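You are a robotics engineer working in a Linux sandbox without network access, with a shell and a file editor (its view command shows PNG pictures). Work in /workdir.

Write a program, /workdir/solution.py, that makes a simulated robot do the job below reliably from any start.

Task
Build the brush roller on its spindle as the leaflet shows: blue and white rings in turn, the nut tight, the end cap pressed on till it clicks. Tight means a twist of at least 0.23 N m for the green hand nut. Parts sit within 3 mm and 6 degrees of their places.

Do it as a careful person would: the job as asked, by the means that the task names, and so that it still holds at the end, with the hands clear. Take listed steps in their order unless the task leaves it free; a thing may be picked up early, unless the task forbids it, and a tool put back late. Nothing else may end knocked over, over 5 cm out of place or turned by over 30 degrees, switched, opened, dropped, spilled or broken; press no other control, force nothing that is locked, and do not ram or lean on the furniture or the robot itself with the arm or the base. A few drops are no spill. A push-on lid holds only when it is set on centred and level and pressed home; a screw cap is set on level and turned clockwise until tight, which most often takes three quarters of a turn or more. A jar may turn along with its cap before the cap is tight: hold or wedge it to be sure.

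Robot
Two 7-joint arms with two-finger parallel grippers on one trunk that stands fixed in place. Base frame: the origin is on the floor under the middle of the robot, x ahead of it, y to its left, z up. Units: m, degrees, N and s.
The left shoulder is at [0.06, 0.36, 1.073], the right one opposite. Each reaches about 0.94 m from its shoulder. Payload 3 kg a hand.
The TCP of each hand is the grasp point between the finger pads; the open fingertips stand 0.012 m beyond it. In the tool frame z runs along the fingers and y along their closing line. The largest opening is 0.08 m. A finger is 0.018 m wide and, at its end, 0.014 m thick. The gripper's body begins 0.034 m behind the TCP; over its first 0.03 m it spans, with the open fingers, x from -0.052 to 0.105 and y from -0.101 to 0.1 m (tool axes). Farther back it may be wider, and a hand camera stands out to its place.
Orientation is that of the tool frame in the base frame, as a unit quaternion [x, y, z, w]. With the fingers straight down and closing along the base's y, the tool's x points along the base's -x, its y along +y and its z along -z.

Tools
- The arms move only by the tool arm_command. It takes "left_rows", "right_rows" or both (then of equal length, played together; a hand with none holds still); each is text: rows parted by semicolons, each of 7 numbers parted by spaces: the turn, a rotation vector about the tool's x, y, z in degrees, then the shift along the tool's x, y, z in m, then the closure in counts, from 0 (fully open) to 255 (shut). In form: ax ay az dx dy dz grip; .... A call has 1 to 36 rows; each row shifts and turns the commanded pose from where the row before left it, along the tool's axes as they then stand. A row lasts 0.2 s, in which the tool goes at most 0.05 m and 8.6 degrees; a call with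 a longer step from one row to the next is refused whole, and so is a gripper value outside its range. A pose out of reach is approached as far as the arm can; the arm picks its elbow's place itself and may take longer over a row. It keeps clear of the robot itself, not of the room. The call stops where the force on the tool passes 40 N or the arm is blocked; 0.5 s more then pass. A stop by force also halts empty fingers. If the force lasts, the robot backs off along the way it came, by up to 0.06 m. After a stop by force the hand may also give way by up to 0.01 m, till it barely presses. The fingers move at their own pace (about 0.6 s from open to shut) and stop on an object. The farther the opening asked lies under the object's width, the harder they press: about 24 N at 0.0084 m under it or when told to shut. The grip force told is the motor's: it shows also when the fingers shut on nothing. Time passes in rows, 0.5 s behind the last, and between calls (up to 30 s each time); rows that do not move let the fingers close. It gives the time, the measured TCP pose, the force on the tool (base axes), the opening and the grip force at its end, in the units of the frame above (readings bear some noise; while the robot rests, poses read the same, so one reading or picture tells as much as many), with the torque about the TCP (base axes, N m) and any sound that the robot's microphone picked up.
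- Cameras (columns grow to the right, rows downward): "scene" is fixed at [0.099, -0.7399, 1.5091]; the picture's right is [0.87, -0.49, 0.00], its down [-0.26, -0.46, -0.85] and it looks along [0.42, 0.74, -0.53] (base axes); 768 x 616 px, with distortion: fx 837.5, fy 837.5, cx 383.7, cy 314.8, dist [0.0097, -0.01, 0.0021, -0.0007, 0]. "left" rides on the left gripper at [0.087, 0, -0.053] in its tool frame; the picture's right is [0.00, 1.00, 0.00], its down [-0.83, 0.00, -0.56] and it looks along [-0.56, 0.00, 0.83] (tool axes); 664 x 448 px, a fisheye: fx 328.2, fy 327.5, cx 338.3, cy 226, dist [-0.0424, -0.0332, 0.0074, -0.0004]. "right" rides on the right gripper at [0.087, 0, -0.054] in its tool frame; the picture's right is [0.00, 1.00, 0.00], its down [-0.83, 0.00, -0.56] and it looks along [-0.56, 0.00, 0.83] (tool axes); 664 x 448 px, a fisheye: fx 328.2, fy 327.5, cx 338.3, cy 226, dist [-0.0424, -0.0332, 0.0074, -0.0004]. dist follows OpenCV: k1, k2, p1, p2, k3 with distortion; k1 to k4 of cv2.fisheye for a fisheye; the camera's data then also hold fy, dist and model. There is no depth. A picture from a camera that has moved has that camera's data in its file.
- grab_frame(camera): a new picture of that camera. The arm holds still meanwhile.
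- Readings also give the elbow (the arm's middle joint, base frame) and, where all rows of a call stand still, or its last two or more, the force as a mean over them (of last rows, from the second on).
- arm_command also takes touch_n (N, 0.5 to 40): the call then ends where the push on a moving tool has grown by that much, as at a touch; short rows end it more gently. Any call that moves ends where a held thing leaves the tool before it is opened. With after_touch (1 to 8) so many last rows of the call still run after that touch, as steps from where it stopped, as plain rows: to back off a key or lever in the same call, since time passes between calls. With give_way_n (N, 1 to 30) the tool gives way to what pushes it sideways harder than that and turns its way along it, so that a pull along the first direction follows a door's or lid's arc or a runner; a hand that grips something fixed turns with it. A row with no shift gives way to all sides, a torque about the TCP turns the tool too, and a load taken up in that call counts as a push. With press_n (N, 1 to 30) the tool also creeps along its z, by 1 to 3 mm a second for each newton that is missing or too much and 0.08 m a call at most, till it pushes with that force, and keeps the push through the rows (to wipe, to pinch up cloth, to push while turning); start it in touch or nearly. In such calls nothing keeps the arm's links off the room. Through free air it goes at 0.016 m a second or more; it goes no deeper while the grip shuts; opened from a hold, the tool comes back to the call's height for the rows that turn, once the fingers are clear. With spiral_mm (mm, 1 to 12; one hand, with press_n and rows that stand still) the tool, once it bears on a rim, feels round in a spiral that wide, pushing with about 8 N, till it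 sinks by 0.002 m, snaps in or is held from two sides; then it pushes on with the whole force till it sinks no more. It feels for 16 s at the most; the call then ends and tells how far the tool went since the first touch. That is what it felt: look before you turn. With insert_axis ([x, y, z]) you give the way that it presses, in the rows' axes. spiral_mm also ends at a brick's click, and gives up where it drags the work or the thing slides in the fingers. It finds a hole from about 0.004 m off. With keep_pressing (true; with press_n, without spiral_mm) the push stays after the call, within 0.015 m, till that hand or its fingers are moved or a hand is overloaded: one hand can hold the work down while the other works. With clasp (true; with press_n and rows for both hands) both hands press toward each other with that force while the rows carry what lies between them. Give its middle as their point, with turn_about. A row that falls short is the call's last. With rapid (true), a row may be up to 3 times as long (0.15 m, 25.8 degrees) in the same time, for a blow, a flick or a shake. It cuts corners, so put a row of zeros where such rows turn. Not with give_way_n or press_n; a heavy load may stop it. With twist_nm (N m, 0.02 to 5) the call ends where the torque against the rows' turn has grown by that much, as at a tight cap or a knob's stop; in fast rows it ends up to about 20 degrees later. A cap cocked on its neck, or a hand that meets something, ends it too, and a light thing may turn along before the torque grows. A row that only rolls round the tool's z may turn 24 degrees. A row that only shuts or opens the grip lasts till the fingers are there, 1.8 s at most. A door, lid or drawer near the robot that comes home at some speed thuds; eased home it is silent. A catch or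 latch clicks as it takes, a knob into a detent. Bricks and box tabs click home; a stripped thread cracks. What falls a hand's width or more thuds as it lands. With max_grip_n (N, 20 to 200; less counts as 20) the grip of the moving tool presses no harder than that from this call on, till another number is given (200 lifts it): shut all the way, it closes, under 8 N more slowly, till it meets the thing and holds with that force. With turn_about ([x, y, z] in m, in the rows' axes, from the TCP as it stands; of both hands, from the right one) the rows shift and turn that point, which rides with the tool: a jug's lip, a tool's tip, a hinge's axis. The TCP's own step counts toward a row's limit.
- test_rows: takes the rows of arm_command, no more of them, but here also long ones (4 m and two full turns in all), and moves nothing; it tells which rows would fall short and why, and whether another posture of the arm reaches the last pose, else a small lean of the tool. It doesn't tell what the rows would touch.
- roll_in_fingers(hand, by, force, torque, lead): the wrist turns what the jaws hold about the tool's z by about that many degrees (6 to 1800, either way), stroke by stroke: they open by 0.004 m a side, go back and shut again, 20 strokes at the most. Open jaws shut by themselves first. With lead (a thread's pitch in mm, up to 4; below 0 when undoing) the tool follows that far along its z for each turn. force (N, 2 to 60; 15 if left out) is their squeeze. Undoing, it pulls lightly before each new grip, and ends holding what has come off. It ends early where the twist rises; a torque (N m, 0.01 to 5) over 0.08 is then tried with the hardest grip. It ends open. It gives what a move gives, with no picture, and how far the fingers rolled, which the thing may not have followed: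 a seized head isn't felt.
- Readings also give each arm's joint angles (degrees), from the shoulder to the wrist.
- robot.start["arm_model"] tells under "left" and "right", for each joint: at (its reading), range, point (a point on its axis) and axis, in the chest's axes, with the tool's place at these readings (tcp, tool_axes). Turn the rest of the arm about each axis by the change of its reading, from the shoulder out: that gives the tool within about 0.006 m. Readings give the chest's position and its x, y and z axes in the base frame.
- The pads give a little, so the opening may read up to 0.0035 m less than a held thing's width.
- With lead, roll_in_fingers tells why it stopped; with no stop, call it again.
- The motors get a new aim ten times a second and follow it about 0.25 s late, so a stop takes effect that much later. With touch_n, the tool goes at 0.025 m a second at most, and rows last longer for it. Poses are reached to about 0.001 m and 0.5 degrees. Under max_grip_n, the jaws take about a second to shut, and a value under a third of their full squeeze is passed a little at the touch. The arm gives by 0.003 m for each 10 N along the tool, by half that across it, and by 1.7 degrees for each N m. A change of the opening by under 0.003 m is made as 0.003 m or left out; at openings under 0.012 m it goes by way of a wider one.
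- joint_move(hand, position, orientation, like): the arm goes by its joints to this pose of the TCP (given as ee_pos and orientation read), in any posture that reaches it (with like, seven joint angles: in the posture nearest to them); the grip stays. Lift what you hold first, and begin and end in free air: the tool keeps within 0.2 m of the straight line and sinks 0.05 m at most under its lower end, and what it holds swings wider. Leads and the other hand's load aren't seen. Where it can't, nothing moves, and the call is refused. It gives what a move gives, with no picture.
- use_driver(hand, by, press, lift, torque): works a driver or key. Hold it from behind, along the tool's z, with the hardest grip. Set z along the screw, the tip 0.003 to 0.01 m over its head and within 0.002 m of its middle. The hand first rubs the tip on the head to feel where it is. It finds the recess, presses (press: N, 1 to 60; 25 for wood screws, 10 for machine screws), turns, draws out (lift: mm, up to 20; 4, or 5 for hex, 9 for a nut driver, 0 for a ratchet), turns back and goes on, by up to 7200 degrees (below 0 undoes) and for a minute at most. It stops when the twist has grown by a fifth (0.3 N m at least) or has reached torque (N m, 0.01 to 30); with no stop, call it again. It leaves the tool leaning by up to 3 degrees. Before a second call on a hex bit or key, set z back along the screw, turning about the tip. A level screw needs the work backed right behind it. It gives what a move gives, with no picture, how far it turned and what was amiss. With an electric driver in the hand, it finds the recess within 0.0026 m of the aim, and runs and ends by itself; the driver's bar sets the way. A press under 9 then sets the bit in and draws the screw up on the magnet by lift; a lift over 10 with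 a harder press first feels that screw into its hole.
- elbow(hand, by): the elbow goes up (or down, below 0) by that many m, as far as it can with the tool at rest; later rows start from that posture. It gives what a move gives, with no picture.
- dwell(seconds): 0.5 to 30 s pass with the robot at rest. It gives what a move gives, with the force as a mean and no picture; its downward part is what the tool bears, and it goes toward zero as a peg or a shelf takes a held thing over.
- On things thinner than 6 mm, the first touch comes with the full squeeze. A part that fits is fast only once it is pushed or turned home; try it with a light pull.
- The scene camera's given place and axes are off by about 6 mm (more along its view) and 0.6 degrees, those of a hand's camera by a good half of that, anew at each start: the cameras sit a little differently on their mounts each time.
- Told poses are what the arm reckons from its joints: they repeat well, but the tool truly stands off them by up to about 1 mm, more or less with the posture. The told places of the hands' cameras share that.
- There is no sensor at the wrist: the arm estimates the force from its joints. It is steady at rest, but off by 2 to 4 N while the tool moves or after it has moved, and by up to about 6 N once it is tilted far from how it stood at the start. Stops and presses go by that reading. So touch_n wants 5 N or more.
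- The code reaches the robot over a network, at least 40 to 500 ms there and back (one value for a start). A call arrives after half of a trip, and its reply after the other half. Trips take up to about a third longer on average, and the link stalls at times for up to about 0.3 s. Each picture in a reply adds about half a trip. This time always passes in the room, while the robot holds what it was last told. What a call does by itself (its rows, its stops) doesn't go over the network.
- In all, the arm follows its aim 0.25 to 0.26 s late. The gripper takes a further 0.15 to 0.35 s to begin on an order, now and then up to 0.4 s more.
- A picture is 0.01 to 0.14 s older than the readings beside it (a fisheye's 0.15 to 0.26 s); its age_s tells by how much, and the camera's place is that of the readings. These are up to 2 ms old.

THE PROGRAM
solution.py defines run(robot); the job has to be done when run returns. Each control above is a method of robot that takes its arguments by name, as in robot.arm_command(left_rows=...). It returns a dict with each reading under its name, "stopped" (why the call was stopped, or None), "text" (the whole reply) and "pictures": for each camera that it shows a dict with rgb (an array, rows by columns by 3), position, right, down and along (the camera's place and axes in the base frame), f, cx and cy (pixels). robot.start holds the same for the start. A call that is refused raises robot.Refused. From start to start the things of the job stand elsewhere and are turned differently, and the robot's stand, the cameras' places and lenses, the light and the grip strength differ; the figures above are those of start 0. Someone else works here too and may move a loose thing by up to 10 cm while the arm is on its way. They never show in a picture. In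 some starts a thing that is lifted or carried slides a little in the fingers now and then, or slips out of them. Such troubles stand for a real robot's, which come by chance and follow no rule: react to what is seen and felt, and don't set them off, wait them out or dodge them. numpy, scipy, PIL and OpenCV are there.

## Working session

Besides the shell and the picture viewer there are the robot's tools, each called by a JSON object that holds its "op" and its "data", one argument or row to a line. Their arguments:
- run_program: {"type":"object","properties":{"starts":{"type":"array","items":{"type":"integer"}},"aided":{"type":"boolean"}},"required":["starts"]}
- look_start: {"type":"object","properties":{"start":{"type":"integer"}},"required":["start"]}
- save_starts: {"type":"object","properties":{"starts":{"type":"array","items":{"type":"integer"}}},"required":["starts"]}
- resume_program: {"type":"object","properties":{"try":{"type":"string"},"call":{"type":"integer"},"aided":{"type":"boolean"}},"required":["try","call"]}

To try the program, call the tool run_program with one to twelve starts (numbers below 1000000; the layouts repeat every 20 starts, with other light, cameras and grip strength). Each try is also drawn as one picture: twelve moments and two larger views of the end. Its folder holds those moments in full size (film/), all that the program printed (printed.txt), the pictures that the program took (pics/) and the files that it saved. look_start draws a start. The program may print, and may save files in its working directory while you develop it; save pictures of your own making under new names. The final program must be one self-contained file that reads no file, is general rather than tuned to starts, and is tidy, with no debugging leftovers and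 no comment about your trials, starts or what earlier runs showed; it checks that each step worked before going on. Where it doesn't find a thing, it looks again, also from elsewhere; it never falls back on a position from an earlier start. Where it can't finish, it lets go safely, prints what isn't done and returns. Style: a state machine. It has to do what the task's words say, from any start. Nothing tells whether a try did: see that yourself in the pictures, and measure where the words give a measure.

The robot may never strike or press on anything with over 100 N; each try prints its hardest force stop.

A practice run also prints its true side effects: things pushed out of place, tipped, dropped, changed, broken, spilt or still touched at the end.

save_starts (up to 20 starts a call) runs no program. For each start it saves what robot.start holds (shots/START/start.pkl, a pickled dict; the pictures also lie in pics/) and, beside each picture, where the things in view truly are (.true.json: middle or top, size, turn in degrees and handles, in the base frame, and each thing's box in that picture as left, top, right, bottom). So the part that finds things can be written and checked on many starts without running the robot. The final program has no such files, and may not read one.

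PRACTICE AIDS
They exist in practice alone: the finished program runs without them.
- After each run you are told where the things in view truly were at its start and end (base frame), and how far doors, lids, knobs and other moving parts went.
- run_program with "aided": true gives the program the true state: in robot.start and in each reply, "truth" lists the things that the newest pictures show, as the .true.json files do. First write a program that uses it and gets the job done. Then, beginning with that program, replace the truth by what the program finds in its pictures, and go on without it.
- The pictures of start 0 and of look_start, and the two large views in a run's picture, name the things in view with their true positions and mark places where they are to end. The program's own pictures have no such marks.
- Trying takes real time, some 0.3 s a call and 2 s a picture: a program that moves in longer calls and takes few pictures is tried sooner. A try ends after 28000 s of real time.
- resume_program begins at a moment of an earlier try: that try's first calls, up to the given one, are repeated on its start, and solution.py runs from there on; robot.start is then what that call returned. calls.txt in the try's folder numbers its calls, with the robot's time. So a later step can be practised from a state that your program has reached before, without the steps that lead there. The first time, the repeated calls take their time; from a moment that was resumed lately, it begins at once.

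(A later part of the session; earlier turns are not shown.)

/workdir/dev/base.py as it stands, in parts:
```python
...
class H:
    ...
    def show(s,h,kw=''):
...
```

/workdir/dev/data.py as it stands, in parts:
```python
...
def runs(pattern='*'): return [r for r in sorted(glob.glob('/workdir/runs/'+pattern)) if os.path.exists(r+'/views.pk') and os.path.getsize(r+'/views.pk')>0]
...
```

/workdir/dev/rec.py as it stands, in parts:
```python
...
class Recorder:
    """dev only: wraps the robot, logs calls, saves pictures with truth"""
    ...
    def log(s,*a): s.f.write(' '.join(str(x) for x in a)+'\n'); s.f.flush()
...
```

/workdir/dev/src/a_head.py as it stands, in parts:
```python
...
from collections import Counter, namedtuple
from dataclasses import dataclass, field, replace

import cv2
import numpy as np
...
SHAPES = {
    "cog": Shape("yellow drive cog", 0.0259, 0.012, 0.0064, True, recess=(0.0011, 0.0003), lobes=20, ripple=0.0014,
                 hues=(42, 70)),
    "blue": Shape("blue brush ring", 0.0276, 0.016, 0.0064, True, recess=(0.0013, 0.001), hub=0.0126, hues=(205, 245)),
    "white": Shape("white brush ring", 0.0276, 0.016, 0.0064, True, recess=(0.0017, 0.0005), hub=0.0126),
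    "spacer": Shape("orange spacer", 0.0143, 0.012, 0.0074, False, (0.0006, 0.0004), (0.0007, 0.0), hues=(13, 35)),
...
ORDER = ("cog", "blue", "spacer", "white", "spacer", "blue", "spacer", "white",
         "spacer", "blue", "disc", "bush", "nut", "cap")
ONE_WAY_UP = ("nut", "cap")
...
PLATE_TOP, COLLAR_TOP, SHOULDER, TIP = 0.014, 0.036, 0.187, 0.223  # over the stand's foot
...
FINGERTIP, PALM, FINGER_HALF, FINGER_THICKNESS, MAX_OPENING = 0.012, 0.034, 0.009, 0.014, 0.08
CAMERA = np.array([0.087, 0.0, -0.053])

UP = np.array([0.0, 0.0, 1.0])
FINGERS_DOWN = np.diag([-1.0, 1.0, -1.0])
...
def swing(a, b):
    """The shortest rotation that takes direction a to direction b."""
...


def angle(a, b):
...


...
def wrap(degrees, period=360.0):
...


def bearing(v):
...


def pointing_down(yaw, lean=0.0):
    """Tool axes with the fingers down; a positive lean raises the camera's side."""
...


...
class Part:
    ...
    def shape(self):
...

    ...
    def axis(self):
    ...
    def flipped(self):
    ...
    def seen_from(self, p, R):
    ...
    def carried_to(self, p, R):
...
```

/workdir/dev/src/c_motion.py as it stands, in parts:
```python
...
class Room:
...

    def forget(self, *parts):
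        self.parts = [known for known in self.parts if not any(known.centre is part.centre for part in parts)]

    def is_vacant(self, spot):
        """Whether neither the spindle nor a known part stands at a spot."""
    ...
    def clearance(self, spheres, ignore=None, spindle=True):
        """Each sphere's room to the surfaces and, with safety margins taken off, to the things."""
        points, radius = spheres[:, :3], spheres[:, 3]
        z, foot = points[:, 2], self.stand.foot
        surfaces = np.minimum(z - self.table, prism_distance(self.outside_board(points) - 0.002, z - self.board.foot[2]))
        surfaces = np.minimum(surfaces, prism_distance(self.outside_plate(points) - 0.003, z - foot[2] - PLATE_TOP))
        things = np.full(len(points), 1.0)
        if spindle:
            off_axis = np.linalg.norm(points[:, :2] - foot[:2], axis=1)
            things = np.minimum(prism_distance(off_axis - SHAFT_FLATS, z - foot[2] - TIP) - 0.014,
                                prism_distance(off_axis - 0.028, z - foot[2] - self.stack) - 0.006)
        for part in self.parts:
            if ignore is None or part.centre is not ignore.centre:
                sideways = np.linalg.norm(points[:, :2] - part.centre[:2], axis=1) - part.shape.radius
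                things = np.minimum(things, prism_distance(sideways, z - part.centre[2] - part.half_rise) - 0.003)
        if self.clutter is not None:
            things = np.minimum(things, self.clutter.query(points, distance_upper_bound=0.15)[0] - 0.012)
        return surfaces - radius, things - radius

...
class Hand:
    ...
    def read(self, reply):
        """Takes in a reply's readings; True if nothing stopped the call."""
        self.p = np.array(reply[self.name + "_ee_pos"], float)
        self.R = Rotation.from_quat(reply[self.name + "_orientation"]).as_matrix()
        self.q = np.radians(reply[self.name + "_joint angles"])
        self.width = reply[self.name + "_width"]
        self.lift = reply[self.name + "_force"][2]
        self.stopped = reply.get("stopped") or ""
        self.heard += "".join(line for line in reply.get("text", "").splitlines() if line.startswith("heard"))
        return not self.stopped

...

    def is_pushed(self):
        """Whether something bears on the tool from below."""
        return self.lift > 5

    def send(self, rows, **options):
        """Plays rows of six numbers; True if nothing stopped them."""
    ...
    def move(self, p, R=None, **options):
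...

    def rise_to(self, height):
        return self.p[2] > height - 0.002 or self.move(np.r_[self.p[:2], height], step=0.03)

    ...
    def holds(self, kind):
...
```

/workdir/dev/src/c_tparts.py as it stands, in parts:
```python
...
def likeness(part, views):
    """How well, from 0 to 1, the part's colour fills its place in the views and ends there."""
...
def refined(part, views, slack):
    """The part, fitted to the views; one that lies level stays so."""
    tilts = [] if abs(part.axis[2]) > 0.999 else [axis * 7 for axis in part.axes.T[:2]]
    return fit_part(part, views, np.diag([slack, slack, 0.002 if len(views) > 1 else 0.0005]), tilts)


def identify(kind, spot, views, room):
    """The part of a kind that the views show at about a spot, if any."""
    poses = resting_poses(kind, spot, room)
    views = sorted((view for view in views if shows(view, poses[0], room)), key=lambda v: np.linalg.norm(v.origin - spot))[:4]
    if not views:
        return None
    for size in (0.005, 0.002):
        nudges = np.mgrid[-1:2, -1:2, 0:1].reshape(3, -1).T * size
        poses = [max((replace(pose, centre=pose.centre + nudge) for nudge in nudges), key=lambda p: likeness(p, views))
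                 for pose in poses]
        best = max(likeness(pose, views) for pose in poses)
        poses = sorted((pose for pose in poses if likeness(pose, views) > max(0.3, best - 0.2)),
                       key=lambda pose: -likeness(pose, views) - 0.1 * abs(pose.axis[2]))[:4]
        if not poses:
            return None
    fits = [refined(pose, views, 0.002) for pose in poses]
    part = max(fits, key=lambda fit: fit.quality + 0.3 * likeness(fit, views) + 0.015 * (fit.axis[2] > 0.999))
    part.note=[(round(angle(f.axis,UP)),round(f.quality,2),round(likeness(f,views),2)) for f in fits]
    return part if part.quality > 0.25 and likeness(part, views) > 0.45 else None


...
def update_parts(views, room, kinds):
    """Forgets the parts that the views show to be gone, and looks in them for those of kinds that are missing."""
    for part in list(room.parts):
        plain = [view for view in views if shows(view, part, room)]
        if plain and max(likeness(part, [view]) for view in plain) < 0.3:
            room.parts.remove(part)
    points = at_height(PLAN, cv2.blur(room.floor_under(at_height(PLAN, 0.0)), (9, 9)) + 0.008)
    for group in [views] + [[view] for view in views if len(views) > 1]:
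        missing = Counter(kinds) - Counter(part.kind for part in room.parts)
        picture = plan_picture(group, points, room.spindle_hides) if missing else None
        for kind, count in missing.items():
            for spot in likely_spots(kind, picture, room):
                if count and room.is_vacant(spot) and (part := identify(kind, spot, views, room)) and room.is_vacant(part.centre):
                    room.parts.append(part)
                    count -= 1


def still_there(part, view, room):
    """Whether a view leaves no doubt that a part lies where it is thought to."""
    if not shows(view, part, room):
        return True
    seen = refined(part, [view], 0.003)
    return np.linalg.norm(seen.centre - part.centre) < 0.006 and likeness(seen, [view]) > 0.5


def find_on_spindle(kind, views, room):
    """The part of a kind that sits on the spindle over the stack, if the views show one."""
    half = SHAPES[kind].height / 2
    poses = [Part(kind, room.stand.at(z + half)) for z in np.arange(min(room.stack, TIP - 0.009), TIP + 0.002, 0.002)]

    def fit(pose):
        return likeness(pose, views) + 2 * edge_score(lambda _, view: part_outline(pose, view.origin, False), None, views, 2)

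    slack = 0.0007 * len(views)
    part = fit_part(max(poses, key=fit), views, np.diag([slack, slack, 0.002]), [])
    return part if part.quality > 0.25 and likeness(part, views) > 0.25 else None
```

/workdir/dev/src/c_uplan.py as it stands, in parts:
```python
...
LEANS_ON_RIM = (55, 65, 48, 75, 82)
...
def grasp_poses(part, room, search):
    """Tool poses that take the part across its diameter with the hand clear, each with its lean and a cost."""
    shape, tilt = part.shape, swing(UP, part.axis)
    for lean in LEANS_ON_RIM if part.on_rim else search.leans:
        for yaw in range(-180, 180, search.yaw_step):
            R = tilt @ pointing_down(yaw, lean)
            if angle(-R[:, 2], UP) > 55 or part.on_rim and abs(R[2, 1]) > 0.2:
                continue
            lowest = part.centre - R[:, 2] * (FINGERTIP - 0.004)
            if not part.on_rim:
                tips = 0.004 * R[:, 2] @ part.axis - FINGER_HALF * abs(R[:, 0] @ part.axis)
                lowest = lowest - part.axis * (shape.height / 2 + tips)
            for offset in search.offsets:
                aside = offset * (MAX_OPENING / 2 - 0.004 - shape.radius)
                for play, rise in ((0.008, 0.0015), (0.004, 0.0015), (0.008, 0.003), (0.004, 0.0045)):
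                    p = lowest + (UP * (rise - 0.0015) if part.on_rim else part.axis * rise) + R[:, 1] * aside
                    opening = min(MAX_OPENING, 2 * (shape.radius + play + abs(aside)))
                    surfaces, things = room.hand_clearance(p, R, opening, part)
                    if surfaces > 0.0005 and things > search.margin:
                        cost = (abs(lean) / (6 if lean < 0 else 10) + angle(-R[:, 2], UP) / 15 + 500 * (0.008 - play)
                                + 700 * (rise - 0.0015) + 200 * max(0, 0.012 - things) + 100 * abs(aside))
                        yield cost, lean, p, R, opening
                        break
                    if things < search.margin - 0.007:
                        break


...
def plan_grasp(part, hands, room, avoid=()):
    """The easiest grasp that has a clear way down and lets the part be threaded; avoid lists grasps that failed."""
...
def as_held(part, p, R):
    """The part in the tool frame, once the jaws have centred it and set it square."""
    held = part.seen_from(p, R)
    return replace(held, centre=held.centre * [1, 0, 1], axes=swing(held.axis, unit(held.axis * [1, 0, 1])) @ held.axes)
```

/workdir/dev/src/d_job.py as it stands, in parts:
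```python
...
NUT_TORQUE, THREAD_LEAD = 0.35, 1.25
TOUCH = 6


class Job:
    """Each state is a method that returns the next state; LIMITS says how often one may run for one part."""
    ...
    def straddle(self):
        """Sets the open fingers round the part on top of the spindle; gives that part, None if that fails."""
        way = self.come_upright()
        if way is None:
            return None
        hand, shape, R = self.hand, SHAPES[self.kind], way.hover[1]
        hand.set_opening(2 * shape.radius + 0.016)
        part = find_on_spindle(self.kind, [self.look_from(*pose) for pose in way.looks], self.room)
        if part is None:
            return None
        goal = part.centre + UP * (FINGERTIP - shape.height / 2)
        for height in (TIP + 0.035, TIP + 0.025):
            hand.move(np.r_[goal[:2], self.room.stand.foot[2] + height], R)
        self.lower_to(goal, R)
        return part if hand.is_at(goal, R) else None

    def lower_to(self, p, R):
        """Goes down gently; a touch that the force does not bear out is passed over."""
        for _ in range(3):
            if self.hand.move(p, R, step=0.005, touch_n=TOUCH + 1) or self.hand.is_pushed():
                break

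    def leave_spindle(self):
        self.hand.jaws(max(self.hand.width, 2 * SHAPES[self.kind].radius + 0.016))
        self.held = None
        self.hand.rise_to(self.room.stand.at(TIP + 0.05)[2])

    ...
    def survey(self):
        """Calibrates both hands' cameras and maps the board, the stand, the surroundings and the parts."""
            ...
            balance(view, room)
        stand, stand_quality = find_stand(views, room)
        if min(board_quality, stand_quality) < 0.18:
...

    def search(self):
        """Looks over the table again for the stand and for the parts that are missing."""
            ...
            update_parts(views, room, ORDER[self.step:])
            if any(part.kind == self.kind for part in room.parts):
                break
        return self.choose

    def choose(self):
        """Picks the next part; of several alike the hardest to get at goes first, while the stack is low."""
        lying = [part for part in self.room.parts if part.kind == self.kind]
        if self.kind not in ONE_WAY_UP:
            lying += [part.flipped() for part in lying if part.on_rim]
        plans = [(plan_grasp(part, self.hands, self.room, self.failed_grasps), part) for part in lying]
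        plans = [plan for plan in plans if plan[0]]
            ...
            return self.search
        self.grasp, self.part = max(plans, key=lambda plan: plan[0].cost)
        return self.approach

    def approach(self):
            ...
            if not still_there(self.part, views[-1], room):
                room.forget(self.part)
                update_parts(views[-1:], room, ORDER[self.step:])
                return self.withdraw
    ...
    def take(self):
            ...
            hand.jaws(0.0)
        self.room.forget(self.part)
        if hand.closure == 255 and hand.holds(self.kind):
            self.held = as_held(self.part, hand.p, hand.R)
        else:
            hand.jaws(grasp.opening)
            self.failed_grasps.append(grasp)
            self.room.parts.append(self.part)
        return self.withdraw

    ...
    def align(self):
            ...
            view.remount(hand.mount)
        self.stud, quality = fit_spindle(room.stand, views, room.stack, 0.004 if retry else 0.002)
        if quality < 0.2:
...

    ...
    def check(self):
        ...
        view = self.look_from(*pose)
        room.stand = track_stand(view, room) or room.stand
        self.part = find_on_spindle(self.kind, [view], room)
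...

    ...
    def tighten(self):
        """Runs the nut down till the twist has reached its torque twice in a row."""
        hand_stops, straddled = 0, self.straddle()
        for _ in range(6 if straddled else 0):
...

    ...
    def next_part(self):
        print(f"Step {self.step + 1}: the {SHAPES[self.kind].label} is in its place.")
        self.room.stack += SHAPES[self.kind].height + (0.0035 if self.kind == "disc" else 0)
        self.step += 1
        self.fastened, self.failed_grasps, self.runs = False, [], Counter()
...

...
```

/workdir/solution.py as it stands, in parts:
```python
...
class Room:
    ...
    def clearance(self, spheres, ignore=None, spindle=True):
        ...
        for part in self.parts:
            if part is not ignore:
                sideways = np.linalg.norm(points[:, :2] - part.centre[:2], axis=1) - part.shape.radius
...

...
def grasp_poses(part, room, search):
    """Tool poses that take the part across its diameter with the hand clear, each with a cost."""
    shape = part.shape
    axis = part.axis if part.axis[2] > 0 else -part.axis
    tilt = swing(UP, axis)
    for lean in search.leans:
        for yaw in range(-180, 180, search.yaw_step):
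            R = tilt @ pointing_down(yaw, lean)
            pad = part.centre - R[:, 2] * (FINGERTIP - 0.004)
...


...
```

```bash
cd /workdir/dev; python - <<'EOF'
s=open('src/c_motion.py').read()
s=s.replace('''    def forget(self, *parts):
        self.parts = [known for known in self.parts if not any(known.centre is part.centre for part in parts)]

''','''    def missing(self, kinds):
        """How many parts of these kinds are not on the map."""
        return Counter(kinds) - Counter(part.kind for part in self.parts)

''')
s=s.replace('''            if ignore is None or part.centre is not ignore.centre:''','''            if part is not ignore:''')
s=s.replace('''        self.lift = reply[self.name + "_force"][2]
''','')
s=s.replace('''    def is_pushed(self):
        """Whether something bears on the tool from below."""
        return self.lift > 5

''','')
s=s.replace('''    def rise_to(''','''    def lower_to(self, p, R):
        """Goes down gently, and on again after a touch as long as it gets any farther."""
        for _ in range(3):
            before = self.p
            if self.move(p, R, step=0.005, touch_n=TOUCH + 1) or np.linalg.norm(self.p - before) < 0.001:
                break

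    def rise_to(''')
open('src/c_motion.py','w').write(s)
s=open('src/a_head.py').read()
s=s.replace("CAMERA = np.array([0.087, 0.0, -0.053])\n","CAMERA = np.array([0.087, 0.0, -0.053])\nTOUCH = 6  # N\n")
open('src/a_head.py','w').write(s)
s=open('src/c_tparts.py').read()
s=s.replace("missing = Counter(kinds) - Counter(part.kind for part in room.parts)","missing = room.missing(kinds)")
s=s.replace("np.arange(min(room.stack, TIP - 0.009), TIP","np.arange(room.stack, TIP")
open('src/c_tparts.py','w').write(s)
s=open('src/c_uplan.py').read()
s=s.replace('''    shape, tilt = part.shape, swing(UP, part.axis)
    for lean in LEANS_ON_RIM if part.on_rim else search.leans:
        for yaw in range(-180, 180, search.yaw_step):
            R = tilt @ pointing_down(yaw, lean)
''','''    shape = part.shape
    tops = (part.axis, -part.axis) if part.on_rim and part.kind not in ONE_WAY_UP else (part.axis,)
    for top, lean in product(tops, LEANS_ON_RIM if part.on_rim else search.leans):
        for yaw in range(-180, 180, search.yaw_step):
            R = swing(UP, top) @ pointing_down(yaw, lean)
''')
s=s.replace('''    held = part.seen_from(p, R)
''','''    held = part.seen_from(p, R)
    if held.axis @ CAMERA < held.axis[2]:
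        held = held.flipped()
'''.replace("held.axis @ CAMERA < held.axis[2]","held.axis[0] < 2 * held.axis[2]"))
open('src/c_uplan.py','w').write(s)
s=open('src/a_head.py').read()
s=s.replace("from dataclasses import dataclass, field, replace\n","from dataclasses import dataclass, field, replace\nfrom itertools import product\n")
open('src/a_head.py','w').write(s)

s=open('src/d_job.py').read()
s=s.replace("TOUCH = 6\n","")
i=s.index('    def lower_to'); j=s.index('    def leave_spindle'); s=s[:i]+s[j:]
s=s.replace("self.lower_to(","hand.lower_to(")
s=s.replace('''            if any(part.kind == self.kind for part in room.parts):
                break''','''            if not room.missing(ORDER[self.step:]):
                break''')
i=s.index('        lying = [part for part in self.room.parts'); j=s.index('        self.grasp, self.part = max(plans')
s=s[:i]+'''        room = self.room
        if room.missing(ORDER[self.step:]) and not self.runs["search"]:
            return self.search
        plans = [(plan_grasp(part, self.hands, room, self.failed_grasps), part) for part in room.parts if part.kind == self.kind]
        plans = [plan for plan in plans if plan[0]]
        if not plans:
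            room.parts = [part for part in room.parts if part.kind != self.kind]
            return self.search
'''+s[j:]
s=s.replace("room.forget(self.part)\n                update","room.parts.remove(self.part)\n                update")
s=s.replace("        room.forget(self.part)\n        room.parts +=","        room.parts.remove(self.part)\n        room.parts +=")
s=s.replace('''        self.room.forget(self.part)
        if hand.closure == 255 and hand.holds(self.kind):
''','''        if hand.closure == 255 and hand.holds(self.kind):
            self.room.parts.remove(self.part)
''').replace('''            self.room.parts.append(self.part)
''','')
s=s.replace('''        self.room.stack += SHAPES[self.kind].height + (0.0035 if self.kind == "disc" else 0)
''','''        self.room.stack = SHOULDER if self.kind == "disc" else self.room.stack + SHAPES[self.kind].height
''').replace("is in its place.","is on.")
s=s.replace("hand_stops","stops")
open('src/d_job.py','w').write(s)
EOF
cat > wrap.py <<'EOF'


# ---- dev only
import time as _time, traceback as _tb
def _r(v,n=1): return np.round(np.asarray(v,float)*1000,n).tolist()
def _near(robot,kind,c):
    T=[t for t in robot.truth or [] if kind in t['name'].replace('brush','') and 'stand' not in t['name'] and 'board' not in t['name']]
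    if not T: return ''
    t=min(T,key=lambda t:np.linalg.norm(np.array(t['centre'])-c)); return f"err={_r(c-np.array(t['centre']))} tilt={t['tilt']}"
def _d(p): return None if p is None else f"{p.kind} {p.centre.round(4).tolist()} tilt={angle(p.axis,UP):.0f} q={p.quality:.2f}"
INJECT={}
def run(robot):
    robot=Recorder(robot); G=globals(); job=Job(robot); log=robot.log
    def spy(name,show):
        f=G[name]
        def g(*a,**k):
            t=_time.time(); x=f(*a,**k); s=show(x,*a)
            if s: log(f'   {name} {_time.time()-t:.1f}s',s)
            return x
        G[name]=g
    spy('identify',lambda x,k,s,v,r:f"{_d(x)} {_near(robot,k,x.centre)} {getattr(x,'note','') if len(x.note)>1 else ''}" if x else f'no {k} {s.round(3)}')
    spy('find_on_spindle',lambda x,k,v,r:f"{_d(x)} like={likeness(x,v):.2f} proud={_r(x.centre[2]-x.shape.height/2-r.stand.foot[2]-r.stack)} {_near(robot,k,x.centre)}" if x else 'NONE')
    spy('fit_spindle',lambda x,s,*a:f"{x[0].foot.round(4).tolist()} q={x[1]:.2f} shift={_r(x[0].foot-s.foot)}")
    spy('track_stand',lambda x,v,r:f"{x.foot.round(4).tolist()} yaw={x.yaw:.1f}" if x else 'NONE')
    spy('find_stand',lambda x,v,r:f"{x[0].foot.round(4).tolist()} yaw={x[0].yaw:.1f} q={x[1]:.2f}")
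    spy('still_there',lambda x,*a:'' if x else 'GONE')
    spy('fit_part',lambda x,p,v,s,t,fr=None:f"held {_r(x.centre)} d={_r(x.centre-p.centre)} pitch={angle(x.axis,p.axis):.1f} q={x.quality:.2f} {_near(robot,p.kind,x.carried_to(*v[-1].tool).centre)}" if fr is tool_frame else '')
    spy('plan_grasp',lambda g,p,*a:f"{_d(p)} -> "+(f"{g.hand.name} yaw={bearing(g.R[:,1])-90:.0f} lean={np.degrees(np.arctan2(g.R[:,0]@p.axis,-g.R[:,2]@p.axis)):.0f} open={g.opening:.3f} cost={g.cost:.1f}" if g else 'NONE'))
    class Runs(Counter):
        def __setitem__(s,k,v):
            super().__setitem__(k,v); robot.tag=f'{job.step} {ORDER[min(job.step,13)]} {k}'; log('=====',robot.tag,v)
            if INJECT: INJECT['hook'](job,k,v)
    G['Counter0']=Counter
    class J(Job):
        def __setattr__(s,k,v): object.__setattr__(s,k,Runs() if k=='runs' else v)
    job=J(robot)
    try: job.run()
    except Exception: log(_tb.format_exc()); raise
    finally: log('runs',robot.n,'t',robot.last['t'],'mounts',[_r(h.mount) for h in job.hands])
EOF
cat > build.sh <<'EOF'
#!/bin/bash
# build.sh [dev [extra.py]]
cd /workdir/dev
if [ "$1" = dev ]; then cat src/*.py rec.py wrap.py $2 > ../solution.py; else cat src/*.py > ../solution.py; fi
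python -m pyflakes ../solution.py 2>/dev/null | head; python -c "import ast;ast.parse(open('/workdir/solution.py').read())"; wc -l ../solution.py
EOF
chmod +x build.sh; ./build.sh dev; python t_plan.py 1 7
```

```text
1643 ../solution.py
1 4s [True, True] cap:r,y20,l-15,e38,c7
7 3s [True, True] cap:l,y50,l30,e-0,c8
```

{"op": "run_program", "data": {
  "starts": [43,12,20,57],
  "aided": true
}}

```text
start 43: the program did not end by itself; ended at 47 s after 30 calls; force stops 0; side effects: none; picture: runs/009_start43/film.png
truly, at the start (base frame, m): yellow drive cog middle [0.751, 0.167, 0.756], turned 93.0 degrees; stiff blue brush ring middle [0.619, 0.426, 0.755], turned 89.0 degrees; orange spacer middle [0.472, 0.391, 0.746], turned -74.0 degrees; soft white brush ring middle [0.577, -0.203, 0.758], turned 79.0 degrees; orange spacer middle [0.495, 0.148, 0.754], turned 3.0 degrees; stiff blue brush ring middle [0.595, 0.202, 0.758], turned -15.0 degrees; orange spacer middle [0.673, -0.206, 0.756], turned -135.0 degrees; soft white brush ring middle [0.551, -0.039, 0.758], turned 31.0 degrees; orange spacer middle [0.665, -0.043, 0.756], turned -21.0 degrees; stiff blue brush ring middle [0.47, 0.3, 0.748], turned -83.0 degrees; black guard disc middle [0.719, -0.113, 0.754], turned -19.0 degrees; brass bush middle [0.526, 0.368, 0.756], turned -115.0 degrees; green hand nut middle [0.742, 0.025, 0.757], turned -157.0 degrees; red end cap middle [0.732, -0.198, 0.757], turned -33.0 degrees; spindle stand middle [0.64, 0.085, 0.861], turned -90.0 degrees; scrubber roller kit board middle [0.64, 0.085, 0.745], turned -90.0 degrees
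truly, at the end (base frame, m): yellow drive cog middle [0.751, 0.167, 0.756], turned 93.0 degrees; stiff blue brush ring middle [0.619, 0.426, 0.755], turned 89.0 degrees; orange spacer middle [0.472, 0.391, 0.746], turned -74.0 degrees; soft white brush ring middle [0.577, -0.203, 0.758], turned 79.0 degrees; orange spacer middle [0.495, 0.148, 0.754], turned 3.0 degrees; stiff blue brush ring middle [0.595, 0.202, 0.758], turned -15.0 degrees; orange spacer middle [0.673, -0.206, 0.756], turned -135.0 degrees; soft white brush ring middle [0.551, -0.039, 0.758], turned 31.0 degrees; orange spacer middle [0.665, -0.043, 0.756], turned -21.0 degrees; stiff blue brush ring middle [0.47, 0.3, 0.748], turned -83.0 degrees; black guard disc middle [0.719, -0.113, 0.754], turned -19.0 degrees; brass bush middle [0.526, 0.368, 0.756], turned -115.0 degrees; green hand nut middle [0.742, 0.025, 0.757], turned -157.0 degrees; red end cap middle [0.732, -0.198, 0.757], turned -33.0 degrees; spindle stand middle [0.64, 0.085, 0.861], turned -90.0 degrees; scrubber roller kit board middle [0.64, 0.085, 0.745], turned -90.0 degrees

start 12: the program ran to its end; ended at 873 s after 452 calls; force stops 0; side effects: none; picture: runs/009_start12/film.png
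truly, at the start (base frame, m): yellow drive cog middle [0.658, 0.086, 0.756], turned 163.0 degrees; stiff blue brush ring middle [0.48, 0.148, 0.754], turned -163.0 degrees; orange spacer middle [0.57, 0.206, 0.756], turned 77.0 degrees; soft white brush ring middle [0.585, -0.182, 0.758], turned 119.0 degrees; orange spacer middle [0.625, 0.27, 0.754], turned -8.0 degrees; stiff blue brush ring middle [0.764, 0.024, 0.758], turned 102.0 degrees; orange spacer middle [0.756, -0.323, 0.756], turned 174.0 degrees; soft white brush ring middle [0.552, -0.275, 0.758], turned -90.0 degrees; orange spacer middle [0.624, -0.34, 0.756], turned 11.0 degrees; stiff blue brush ring middle [0.722, 0.189, 0.758], turned -121.0 degrees; black guard disc middle [0.683, -0.253, 0.754], turned -87.0 degrees; brass bush middle [0.474, 0.026, 0.746], turned 174.0 degrees; green hand nut middle [0.722, -0.162, 0.757], turned 170.0 degrees; red end cap middle [0.773, -0.258, 0.757], turned -80.0 degrees; spindle stand middle [0.64, -0.065, 0.861], turned -90.0 degrees; scrubber roller kit board middle [0.64, -0.065, 0.745], turned -90.0 degrees
truly, at the end (base frame, m): yellow drive cog middle [0.64, -0.065, 0.792], turned 150.0 degrees; stiff blue brush ring middle [0.64, -0.064, 0.861], turned -149.0 degrees; orange spacer middle [0.64, -0.065, 0.847], turned 52.0 degrees; soft white brush ring middle [0.64, -0.065, 0.834], turned 151.0 degrees; orange spacer middle [0.64, -0.065, 0.903], turned -66.0 degrees; stiff blue brush ring middle [0.64, -0.065, 0.806], turned 91.0 degrees; soft white brush ring middle [0.64, -0.065, 0.889], turned -89.0 degrees; orange spacer middle [0.64, -0.065, 0.875], turned 31.0 degrees; stiff blue brush ring middle [0.64, -0.065, 0.917], turned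 -150.0 degrees; black guard disc middle [0.64, -0.065, 0.929], turned -90.0 degrees; brass bush middle [0.64, -0.065, 0.943], turned 155.0 degrees; green hand nut middle [0.64, -0.065, 0.956], turned 166.0 degrees; red end cap middle [0.64, -0.065, 0.972], turned -67.0 degrees
Step 1: the yellow drive cog is on.
The blue brush ring slipped from the fingers.
Step 2: the blue brush ring is on.
Step 3: the orange spacer is on.
Step 4: the white brush ring is on.
Step 5: the orange spacer is on.
Step 6: the blue brush ring is on.
Step 7: the orange spacer is on.
Step 8: the white brush ring is on.
Step 9: the orange spacer is on.
Step 10: the blue brush ring is on.
Step 11: the black guard disc is on.
Step 12: the brass bush is on.
Step 13: the green hand nut is on.
Step 14: the red end cap is on.
The brush roller is built.

start 20: the program ran to its end; ended at 873 s after 417 calls; force stops 0; side effects: none; picture: runs/009_start20/film.png
truly, at the start (base frame, m): yellow drive cog middle [0.801, 0.379, 0.756], turned 88.0 degrees; stiff blue brush ring middle [0.569, 0.275, 0.758], turned -74.0 degrees; orange spacer middle [0.734, 0.416, 0.756], turned -76.0 degrees; soft white brush ring middle [0.584, 0.07, 0.758], turned -168.0 degrees; orange spacer middle [0.524, 0.378, 0.746], turned -8.0 degrees; stiff blue brush ring middle [0.69, 0.26, 0.758], turned -90.0 degrees; orange spacer middle [0.807, 0.085, 0.756], turned -121.0 degrees; soft white brush ring middle [0.581, -0.098, 0.758], turned -22.0 degrees; orange spacer middle [0.784, -0.053, 0.756], turned 80.0 degrees; stiff blue brush ring middle [0.606, 0.378, 0.758], turned -23.0 degrees; black guard disc middle [0.717, -0.057, 0.754], turned 115.0 degrees; brass bush middle [0.825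, 0.258, 0.756], turned -131.0 degrees; green hand nut middle [0.775, 0.01, 0.757], turned -90.0 degrees; red end cap middle [0.699, -0.136, 0.757], turned 104.0 degrees; spindle stand middle [0.69, 0.135, 0.861], turned -90.0 degrees; scrubber roller kit board middle [0.69, 0.135, 0.745], turned -90.0 degrees
truly, at the end (base frame, m): yellow drive cog middle [0.69, 0.135, 0.792], turned 89.0 degrees; stiff blue brush ring middle [0.689, 0.135, 0.917], turned -89.0 degrees; orange spacer middle [0.69, 0.136, 0.875], turned -91.0 degrees; soft white brush ring middle [0.69, 0.135, 0.889], turned -146.0 degrees; orange spacer middle [0.69, 0.135, 0.903], turned -29.0 degrees; stiff blue brush ring middle [0.69, 0.135, 0.806], turned -90.0 degrees; orange spacer middle [0.689, 0.135, 0.82], turned -145.0 degrees; soft white brush ring middle [0.689, 0.135, 0.834], turned 150.0 degrees; orange spacer middle [0.689, 0.135, 0.847], turned 121.0 degrees; stiff blue brush ring middle [0.689, 0.136, 0.861], turned -30.0 degrees; black guard disc middle [0.69, 0.135, 0.929], turned -90.0 degrees; brass bush middle [0.69, 0.135, 0.943], turned 169.0 degrees; green hand nut middle [0.69, 0.135, 0.956], turned -99.0 degrees; red end cap middle [0.69, 0.135, 0.972], turned -99.0 degrees
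Step 1: the yellow drive cog is on.
Step 2: the blue brush ring is on.
Step 3: the orange spacer is on.
Step 4: the white brush ring is on.
Step 5: the orange spacer is on.
Step 6: the blue brush ring is on.
Step 7: the orange spacer is on.
Step 8: the white brush ring is on.
Step 9: the orange spacer is on.
Step 10: the blue brush ring is on.
Step 11: the black guard disc is on.
Step 12: the brass bush is on.
Step 13: the green hand nut is on.
Step 14: the red end cap is on.
The brush roller is built.

start 57: the program did not end by itself; ended at 47 s after 29 calls; force stops 0; side effects: none; picture: runs/009_start57/film.png
truly, at the start (base frame, m): yellow drive cog middle [0.555, 0.179, 0.756], turned -155.0 degrees; stiff blue brush ring middle [0.642, 0.334, 0.758], turned -26.0 degrees; orange spacer middle [0.713, 0.316, 0.756], turned 70.0 degrees; soft white brush ring middle [0.584, 0.076, 0.758], turned -171.0 degrees; orange spacer middle [0.724, 0.385, 0.756], turned -96.0 degrees; stiff blue brush ring middle [0.803, 0.156, 0.758], turned -94.0 degrees; orange spacer middle [0.789, -0.151, 0.756], turned -169.0 degrees; soft white brush ring middle [0.628, -0.147, 0.758], turned 2.0 degrees; orange spacer middle [0.732, -0.194, 0.756], turned -42.0 degrees; stiff blue brush ring middle [0.801, 0.307, 0.758], turned 95.0 degrees; black guard disc middle [0.674, -0.047, 0.754], turned -91.0 degrees; brass bush middle [0.739, 0.26, 0.756], turned -58.0 degrees; green hand nut middle [0.706, -0.115, 0.757], turned -1.0 degrees; red end cap middle [0.793, 0.039, 0.757], turned 136.0 degrees; spindle stand middle [0.69, 0.085, 0.861], turned -90.0 degrees; scrubber roller kit board middle [0.69, 0.085, 0.745], turned -90.0 degrees
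truly, at the end (base frame, m): yellow drive cog middle [0.555, 0.179, 0.756], turned -155.0 degrees; stiff blue brush ring middle [0.642, 0.334, 0.758], turned -26.0 degrees; orange spacer middle [0.713, 0.316, 0.756], turned 70.0 degrees; soft white brush ring middle [0.584, 0.076, 0.758], turned -171.0 degrees; orange spacer middle [0.724, 0.385, 0.756], turned -96.0 degrees; stiff blue brush ring middle [0.803, 0.156, 0.758], turned -94.0 degrees; orange spacer middle [0.789, -0.151, 0.756], turned -169.0 degrees; soft white brush ring middle [0.628, -0.147, 0.758], turned 2.0 degrees; orange spacer middle [0.732, -0.194, 0.756], turned -42.0 degrees; stiff blue brush ring middle [0.801, 0.307, 0.758], turned 95.0 degrees; black guard disc middle [0.674, -0.047, 0.754], turned -91.0 degrees; brass bush middle [0.739, 0.26, 0.756], turned -58.0 degrees; green hand nut middle [0.706, -0.115, 0.757], turned -1.0 degrees; red end cap middle [0.793, 0.039, 0.757], turned 136.0 degrees; spindle stand middle [0.69, 0.085, 0.861], turned -90.0 degrees; scrubber roller kit board middle [0.69, 0.085, 0.745], turned -90.0 degrees
```

```bash
cd /workdir/runs; tail -18 009_start43/log.txt | cut -c1-200; tail -8 009_start57/log.txt | cut -c1-200; ls 009_start12; grep -v "^#" 009_start12/log.txt | cut -c1-220 | head -120
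```

```text
#19 31s r  p=[0.5004, -0.2401, 1.0811] e=[-0.3, 9.9, 0.3] F=[-0.1, 0.0, 1.6] Mz=0.02 w=0.0799  
#20 look r 0 cog survey
#21 34s r  p=[0.6401, -0.259, 1.0604] e=[-74.7, 9.9, -0.1] F=[-1.0, 0.6, 0.7] Mz=0.09 w=0.0799  
#22 look r 0 cog survey
#23 38s r  p=[0.6802, -0.2404, 1.0601] e=[-0.3, -0.2, 0.0] F=[0.6, -0.1, 1.8] Mz=0.02 w=0.0799  
#24 look r 0 cog survey
#25 41s r  p=[0.6392, -0.1996, 1.0596] e=[80.3, 9.9, -0.0] F=[0.0, -0.4, 0.6] Mz=0.05 w=0.0799  
#26 look r 0 cog survey
#27 44s r  p=[0.6007, -0.0995, 1.0603] e=[9.9, -24.8, 0.1] F=[-0.8, -0.7, 1.1] Mz=0.09 w=0.0799  
#28 look r 0 cog survey
#29 47s r  p=[0.5597, -0.0602, 1.08] e=[10.0, 20.0, 0.1] F=[1.1, -0.5, -0.4] Mz=0.01 w=0.0799  
#30 look r 0 cog survey
   find_stand 1.3s [0.6394, 0.0857, 0.75] yaw=0.6 q=0.35
   identify 0.7s cog [0.7493, 0.1677, 0.7561] tilt=0 q=0.59 err=[-1.7, 0.7, 0.1] tilt=0 
   identify 1.2s blue [0.6175, 0.4269, 0.7544] tilt=18 q=0.58 err=[-1.5, 0.9, -0.6] tilt=16 [(0, np.float64(0.5), 0.94), (18, np.float64(0.58), 0.93), (21, np.float64(0.57), 0.93)]
   identify 0.3s blue [0.5935, 0.2026, 0.7578] tilt=0 q=0.59 err=[-1.5, 0.6, -0.2] tilt=0 
   identify 0.5s blue [0.4685, 0.3007, 0.7484] tilt=0 q=0.60 err=[-1.5, 0.7, 0.4] tilt=0 [(0, np.float64(0.6), 0.99), (5, np.float64(0.6), 0.99)]
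   identify 1.6s spacer [0.4937, 0.148, 0.7538] tilt=39 q=0.60 err=[-1.3, 0.0, -0.2] tilt=38 [(34, np.float64(0.6), 1.0), (36, np.float64(0.6), 1.0), (39, np.float64(0.6), 1.0), (0, np.float64(0.54), 
#23 look r 0 cog survey
#24 40s r  p=[0.6398, -0.2, 1.0605] e=[80.2, 10.2, 0.2] F=[1.1, 0.0, -0.2] Mz=-0.04 w=0.08  
#25 look r 0 cog survey
#26 44s r  p=[0.601, -0.1, 1.0595] e=[9.6, -25.2, 0.1] F=[0.5, 0.5, 0.9] Mz=-0.14 w=0.08  
#27 look r 0 cog survey
#28 46s r  p=[0.5594, -0.0607, 1.08] e=[10.1, 19.9, -0.1] F=[0.1, -1.2, 0.2] Mz=0.0 w=0.08  
#29 look r 0 cog survey
   find_stand 3.0s [0.6904, 0.0856, 0.7492] yaw=0.4 q=0.34
calls.txt
film
film.png
log.txt
pics
printed.txt
solution.py
start.pk
views.pk
===== 0 cog survey 1
   find_stand 7.7s [0.6398, -0.0649, 0.75] yaw=-0.6 q=0.36
   identify 0.9s cog [0.6584, 0.0855, 0.7558] tilt=0 q=0.59 err=[0.4, -0.5, -0.2] tilt=0 
   identify 1.0s blue [0.4806, 0.1478, 0.7537] tilt=13 q=0.60 err=[0.6, -0.2, -0.3] tilt=13 [(0, np.float64(0.57), 1.0), (13, np.float64(0.6), 0.98), (16, np.float64(0.6), 0.97)]
   identify 0.3s blue [0.7223, 0.1888, 0.7582] tilt=0 q=0.60 err=[0.3, -0.2, 0.2] tilt=0 
   identify 0.3s blue [0.7642, 0.0234, 0.7577] tilt=0 q=0.63 err=[0.2, -0.6, -0.3] tilt=0 
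   identify 0.8s spacer [0.6252, 0.2689, 0.7544] tilt=41 q=0.63 err=[0.2, -1.1, 0.4] tilt=41 [(38, np.float64(0.62), 1.0), (39, np.float64(0.62), 1.0), (41, np.float64(0.63), 1.0), (0, np.float64(0.54), 0.96)]
   identify 0.3s spacer [0.6231, -0.3403, 0.7556] tilt=0 q=0.58 err=[-0.9, -0.3, -0.4] tilt=0 
   identify 0.8s spacer [0.7549, -0.3233, 0.7557] tilt=0 q=0.57 err=[-1.1, -0.3, -0.3] tilt=0 [(0, np.float64(0.57), 1.0), (91, np.float64(0.48), 0.89), (89, np.float64(0.48), 0.9), (93, np.float64(0.46), 0.89)]
   identify 0.2s spacer [0.5703, 0.2057, 0.756] tilt=0 q=0.61 err=[0.3, -0.3, 0.0] tilt=0 
   identify 0.3s white [0.5512, -0.2753, 0.7569] tilt=0 q=0.48 err=[-0.8, -0.3, -1.1] tilt=0 
   identify 0.3s white [0.5843, -0.1823, 0.7568] tilt=0 q=0.48 err=[-0.7, -0.3, -1.2] tilt=0 
   identify 0.3s disc [0.6822, -0.2533, 0.7541] tilt=0 q=0.40 err=[-0.8, -0.3, 0.1] tilt=0 
   identify 0.7s bush [0.4734, 0.0258, 0.7458] tilt=0 q=0.59 err=[-0.6, -0.2, -0.2] tilt=0 [(0, np.float64(0.59), 1.0), (82, np.float64(0.44), 0.9), (82, np.float64(0.44), 0.89), (84, np.float64(0.45), 0.9)]
   identify 0.8s nut [0.7212, -0.1626, 0.7568] tilt=0 q=0.55 err=[-0.8, -0.6, -0.2] tilt=0 [(0, np.float64(0.55), 1.0), (86, np.float64(0.33), 0.76), (83, np.float64(0.33), 0.73), (89, np.float64(0.34), 0.76)]
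   identify 0.6s cap [0.772, -0.2584, 0.7567] tilt=0 q=0.63 err=[-1.0, -0.4, -0.3] tilt=0 [(0, np.float64(0.63), 1.0), (90, np.float64(0.6), 1.0), (87, np.float64(0.61), 1.0), (86, np.float64(0.6), 1.0)]
===== 0 cog choose 1
   plan_grasp 0.3s cog [0.6584, 0.0855, 0.7558] tilt=0 q=0.59 -> left yaw=-20 lean=0 open=0.068 cost=0.1
===== 0 cog approach 1
   identify 0.2s cog [0.6582, 0.086, 0.7572] tilt=0 q=0.54 err=[0.2, -0.0, 1.2] tilt=0 
===== 0 cog take 1
===== 0 cog withdraw 1
===== 0 cog align 1
   fit_part 0.3s held [0.5, -0.1, 6.4] d=[0.7, -0.1, -0.3] pitch=0.6 q=0.47 err=[-0.8, 0.5, 1.6] tilt=0
   fit_spindle 0.1s [0.6399, -0.0648, 0.7512] q=0.43 shift=[0.1, 0.1, 1.1]
===== 0 cog thread 1
===== 0 cog release 1
===== 0 cog check 1
   track_stand 0.1s [0.6427, -0.0664, 0.75] yaw=-0.1
   find_on_spindle 0.2s cog [0.6419, -0.0665, 0.7895] tilt=0 q=0.47 like=0.98 proud=-2.5 err=[1.9, -1.5, -2.5] tilt=0
===== 0 cog next_part 1
===== 1 blue choose 1
   plan_grasp 0.3s blue [0.4806, 0.1478, 0.7537] tilt=13 q=0.60 -> left yaw=-20 lean=0 open=0.071 cost=0.9
   plan_grasp 0.2s blue [0.7223, 0.1888, 0.7582] tilt=0 q=0.60 -> left yaw=-10 lean=0 open=0.071 cost=0.0
   plan_grasp 0.4s blue [0.7642, 0.0234, 0.7577] tilt=0 q=0.63 -> left yaw=40 lean=10 open=0.071 cost=2.4
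===== 1 blue approach 1
   identify 0.2s blue [0.7645, 0.0242, 0.7589] tilt=0 q=0.62 err=[0.5, 0.2, 0.9] tilt=0 
===== 1 blue take 1
===== 1 blue withdraw 1
===== 1 blue lost 1
===== 1 blue check 1
   track_stand 0.0s [0.6429, -0.0661, 0.75] yaw=0.0
   find_on_spindle 0.1s NONE
   identify 0.1s blue [0.7375, 0.0392, 0.7579] tilt=0 q=0.61 err=[1.5, 0.2, -0.1] tilt=0 
===== 1 blue choose 2
   plan_grasp 0.3s blue [0.4806, 0.1478, 0.7537] tilt=13 q=0.60 -> left yaw=-20 lean=0 open=0.071 cost=0.9
   plan_grasp 0.2s blue [0.7223, 0.1888, 0.7582] tilt=0 q=0.60 -> left yaw=-10 lean=0 open=0.071 cost=0.0
   plan_grasp 0.3s blue [0.7375, 0.0392, 0.7579] tilt=0 q=0.61 -> left yaw=-20 lean=0 open=0.071 cost=1.4
===== 1 blue approach 2
   identify 0.1s blue [0.737, 0.0389, 0.7589] tilt=0 q=0.60 err=[1.0, -0.1, 0.9] tilt=0 
===== 1 blue take 2
===== 1 blue withdraw 2
===== 1 blue align 1
   fit_part 0.2s held [1.0, 0.5, 4.7] d=[0.5, 0.5, -0.6] pitch=0.1 q=0.52 err=[0.2, 0.0, 1.4] tilt=0
   fit_spindle 0.1s [0.6401, -0.0649, 0.7508] q=0.38 shift=[-2.7, 1.2, 0.8]
===== 1 blue thread 1
===== 1 blue release 1
===== 1 blue check 2
   track_stand 0.1s [0.6424, -0.0666, 0.75] yaw=-0.1
   find_on_spindle 0.2s blue [0.6417, -0.0666, 0.8036] tilt=0 q=0.47 like=0.92 proud=-2.4 err=[1.7, -1.6, -2.4] tilt=0
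===== 1 blue next_part 1
===== 2 spacer choose 1
   plan_grasp 0.5s spacer [0.6252, 0.2689, 0.7544] tilt=41 q=0.63 -> left yaw=82 lean=-0 open=0.045 cost=3.7
   plan_grasp 0.2s spacer [0.6231, -0.3403, 0.7556] tilt=0 q=0.58 -> right yaw=0 lean=0 open=0.045 cost=0.0
   plan_grasp 0.2s spacer [0.7549, -0.3233, 0.7557] tilt=0 q=0.57 -> right yaw=40 lean=0 open=0.045 cost=0.4
   plan_grasp 0.2s spacer [0.5703, 0.2057, 0.756] tilt=0 q=0.61 -> left yaw=-20 lean=0 open=0.045 cost=0.0
===== 2 spacer approach 1
   still_there 0.1s GONE
   identify 0.2s no spacer [0.566 0.188 0.74 ]
   identify 0.2s spacer [0.5734, 0.2083, 0.7641] tilt=66 q=0.40 err=[3.4, 2.3, 8.1] tilt=0 [(66, np.float64(0.4), 1.0), (67, np.float64(0.4), 0.96), (67, np.float64(0.39), 1.0), (85, np.float64(0.31), 0.83)]
===== 2 spacer withdraw 1
===== 2 spacer choose 2
===== 2 spacer search 1
   find_stand 0.9s [0.6405, -0.0658, 0.75] yaw=-0.2 q=0.38
   identify 1.0s spacer [0.65, 0.3615, 0.7462] tilt=0 q=0.59 err=[1.0, -0.5, 0.2] tilt=0 [(0, np.float64(0.59), 1.0), (98, np.float64(0.51), 0.99), (97, np.float64(0.51), 0.99), (92, np.float64(0.5), 0.93)]
===== 2 spacer choose 3
   plan_grasp 0.2s spacer [0.6231, -0.3403, 0.7556] tilt=0 q=0.58 -> right yaw=0 lean=0 open=0.045 cost=0.0
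   plan_grasp 0.2s spacer [0.7549, -0.3233, 0.7557] tilt=0 q=0.57 -> right yaw=40 lean=0 open=0.045 cost=0.4
   plan_grasp 0.2s spacer [0.5703, 0.2057, 0.756] tilt=0 q=0.61 -> left yaw=-20 lean=0 open=0.045 cost=0.0
   plan_grasp 0.3s spacer [0.65, 0.3615, 0.7462] tilt=0 q=0.59 -> left yaw=0 lean=0 open=0.045 cost=0.0
===== 2 spacer approach 2
   identify 0.4s spacer [0.7545, -0.3231, 0.7559] tilt=0 q=0.58 err=[-1.5, -0.1, -0.1] tilt=0 [(0, np.float64(0.58), 1.0), (102, np.float64(0.39), 0.98), (107, np.float64(0.4), 1.0), (108, np.float64(0.39), 0.99)]
===== 2 spacer take 1
===== 2 spacer withdraw 2
===== 2 spacer align 1
   fit_part 0.2s held [0.3, 1.0, 11.8] d=[-0.3, 1.0, 4.3] pitch=0.1 q=0.58 err=[-0.8, 0.7, -0.9] tilt=1
   fit_spindle 0.1s [0.6394, -0.0653, 0.7494] q=0.39 shift=[-1.1, 0.4, -0.6]
===== 2 spacer thread 1
===== 2 spacer release 1
===== 2 spacer check 1
   track_stand 0.1s [0.6424, -0.0657, 0.75] yaw=0.0
   find_on_spindle 0.1s spacer [0.6414, -0.0658, 0.8172] tilt=0 q=0.57 like=0.94 proud=-2.8 err=[1.4, -0.8, -2.8] tilt=0
===== 2 spacer next_part 1
===== 3 white choose 1
   plan_grasp 0.3s white [0.5512, -0.2753, 0.7569] tilt=0 q=0.48 -> right yaw=10 lean=0 open=0.071 cost=1.1
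   plan_grasp 0.3s white [0.5843, -0.1823, 0.7568] tilt=0 q=0.48 -> right yaw=20 lean=0 open=0.071 cost=1.1
===== 3 white approach 1
   identify 0.2s white [0.5844, -0.1824, 0.7574] tilt=0 q=0.48 err=[-0.6, -0.4, -0.6] tilt=0 
===== 3 white take 1
===== 3 white withdraw 1
===== 3 white align 1
   fit_part 0.2s held [0.7, 0.5, 6.4] d=[0.2, 0.5, -0.4] pitch=1.2 q=0.43 err=[-1.1, -1.2, -0.8] tilt=0
   fit_spindle 0.1s [0.6396, -0.0654, 0.7491] q=0.36 shift=[-2.8, 0.3, -1.0]
===== 3 white thread 1
===== 3 white release 1
===== 3 white check 1
   track_stand 0.1s [0.6426, -0.066, 0.75] yaw=-0.0
   find_on_spindle 0.2s white [0.6411, -0.0656, 0.8297] tilt=0 q=0.31 like=0.67 proud=-4.3 err=[1.1, -0.6, -4.3] tilt=0
===== 3 white next_part 1
===== 4 spacer choose 1
   plan_grasp 0.2s spacer [0.6231, -0.3403, 0.7556] tilt=0 q=0.58 -> right yaw=0 lean=0 open=0.045 cost=0.0
   plan_grasp 0.1s spacer [0.5703, 0.2057, 0.756] tilt=0 q=0.61 -> left yaw=-20 lean=0 open=0.045 cost=0.0
   plan_grasp 0.3s spacer [0.65, 0.3615, 0.7462] tilt=0 q=0.59 -> left yaw=0 lean=0 open=0.045 cost=0.0
===== 4 spacer approach 1
   identify 0.4s spacer [0.5696, 0.2058, 0.7573] tilt=0 q=0.60 err=[-0.4, -0.2, 1.3] tilt=0 [(0, np.float64(0.6), 1.0), (78, np.float64(0.38), 0.98), (102, np.float64(0.39), 0.99), (109, np.float64(0.41), 0.98)]
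===== 4 spacer take 1
===== 4 spacer withdraw 1
===== 4 spacer align 1
   fit_part 0.2s held [-0.2, -0.2, 8.7] d=[-0.7, -0.2, 1.3] pitch=0.8 q=0.58 err=[0.1, 0.0, 0.3] tilt=0
   fit_spindle 0.1s [0.6405, -0.0652, 0.7508] q=0.39 shift=[-2.2, 0.8, 0.8]
```

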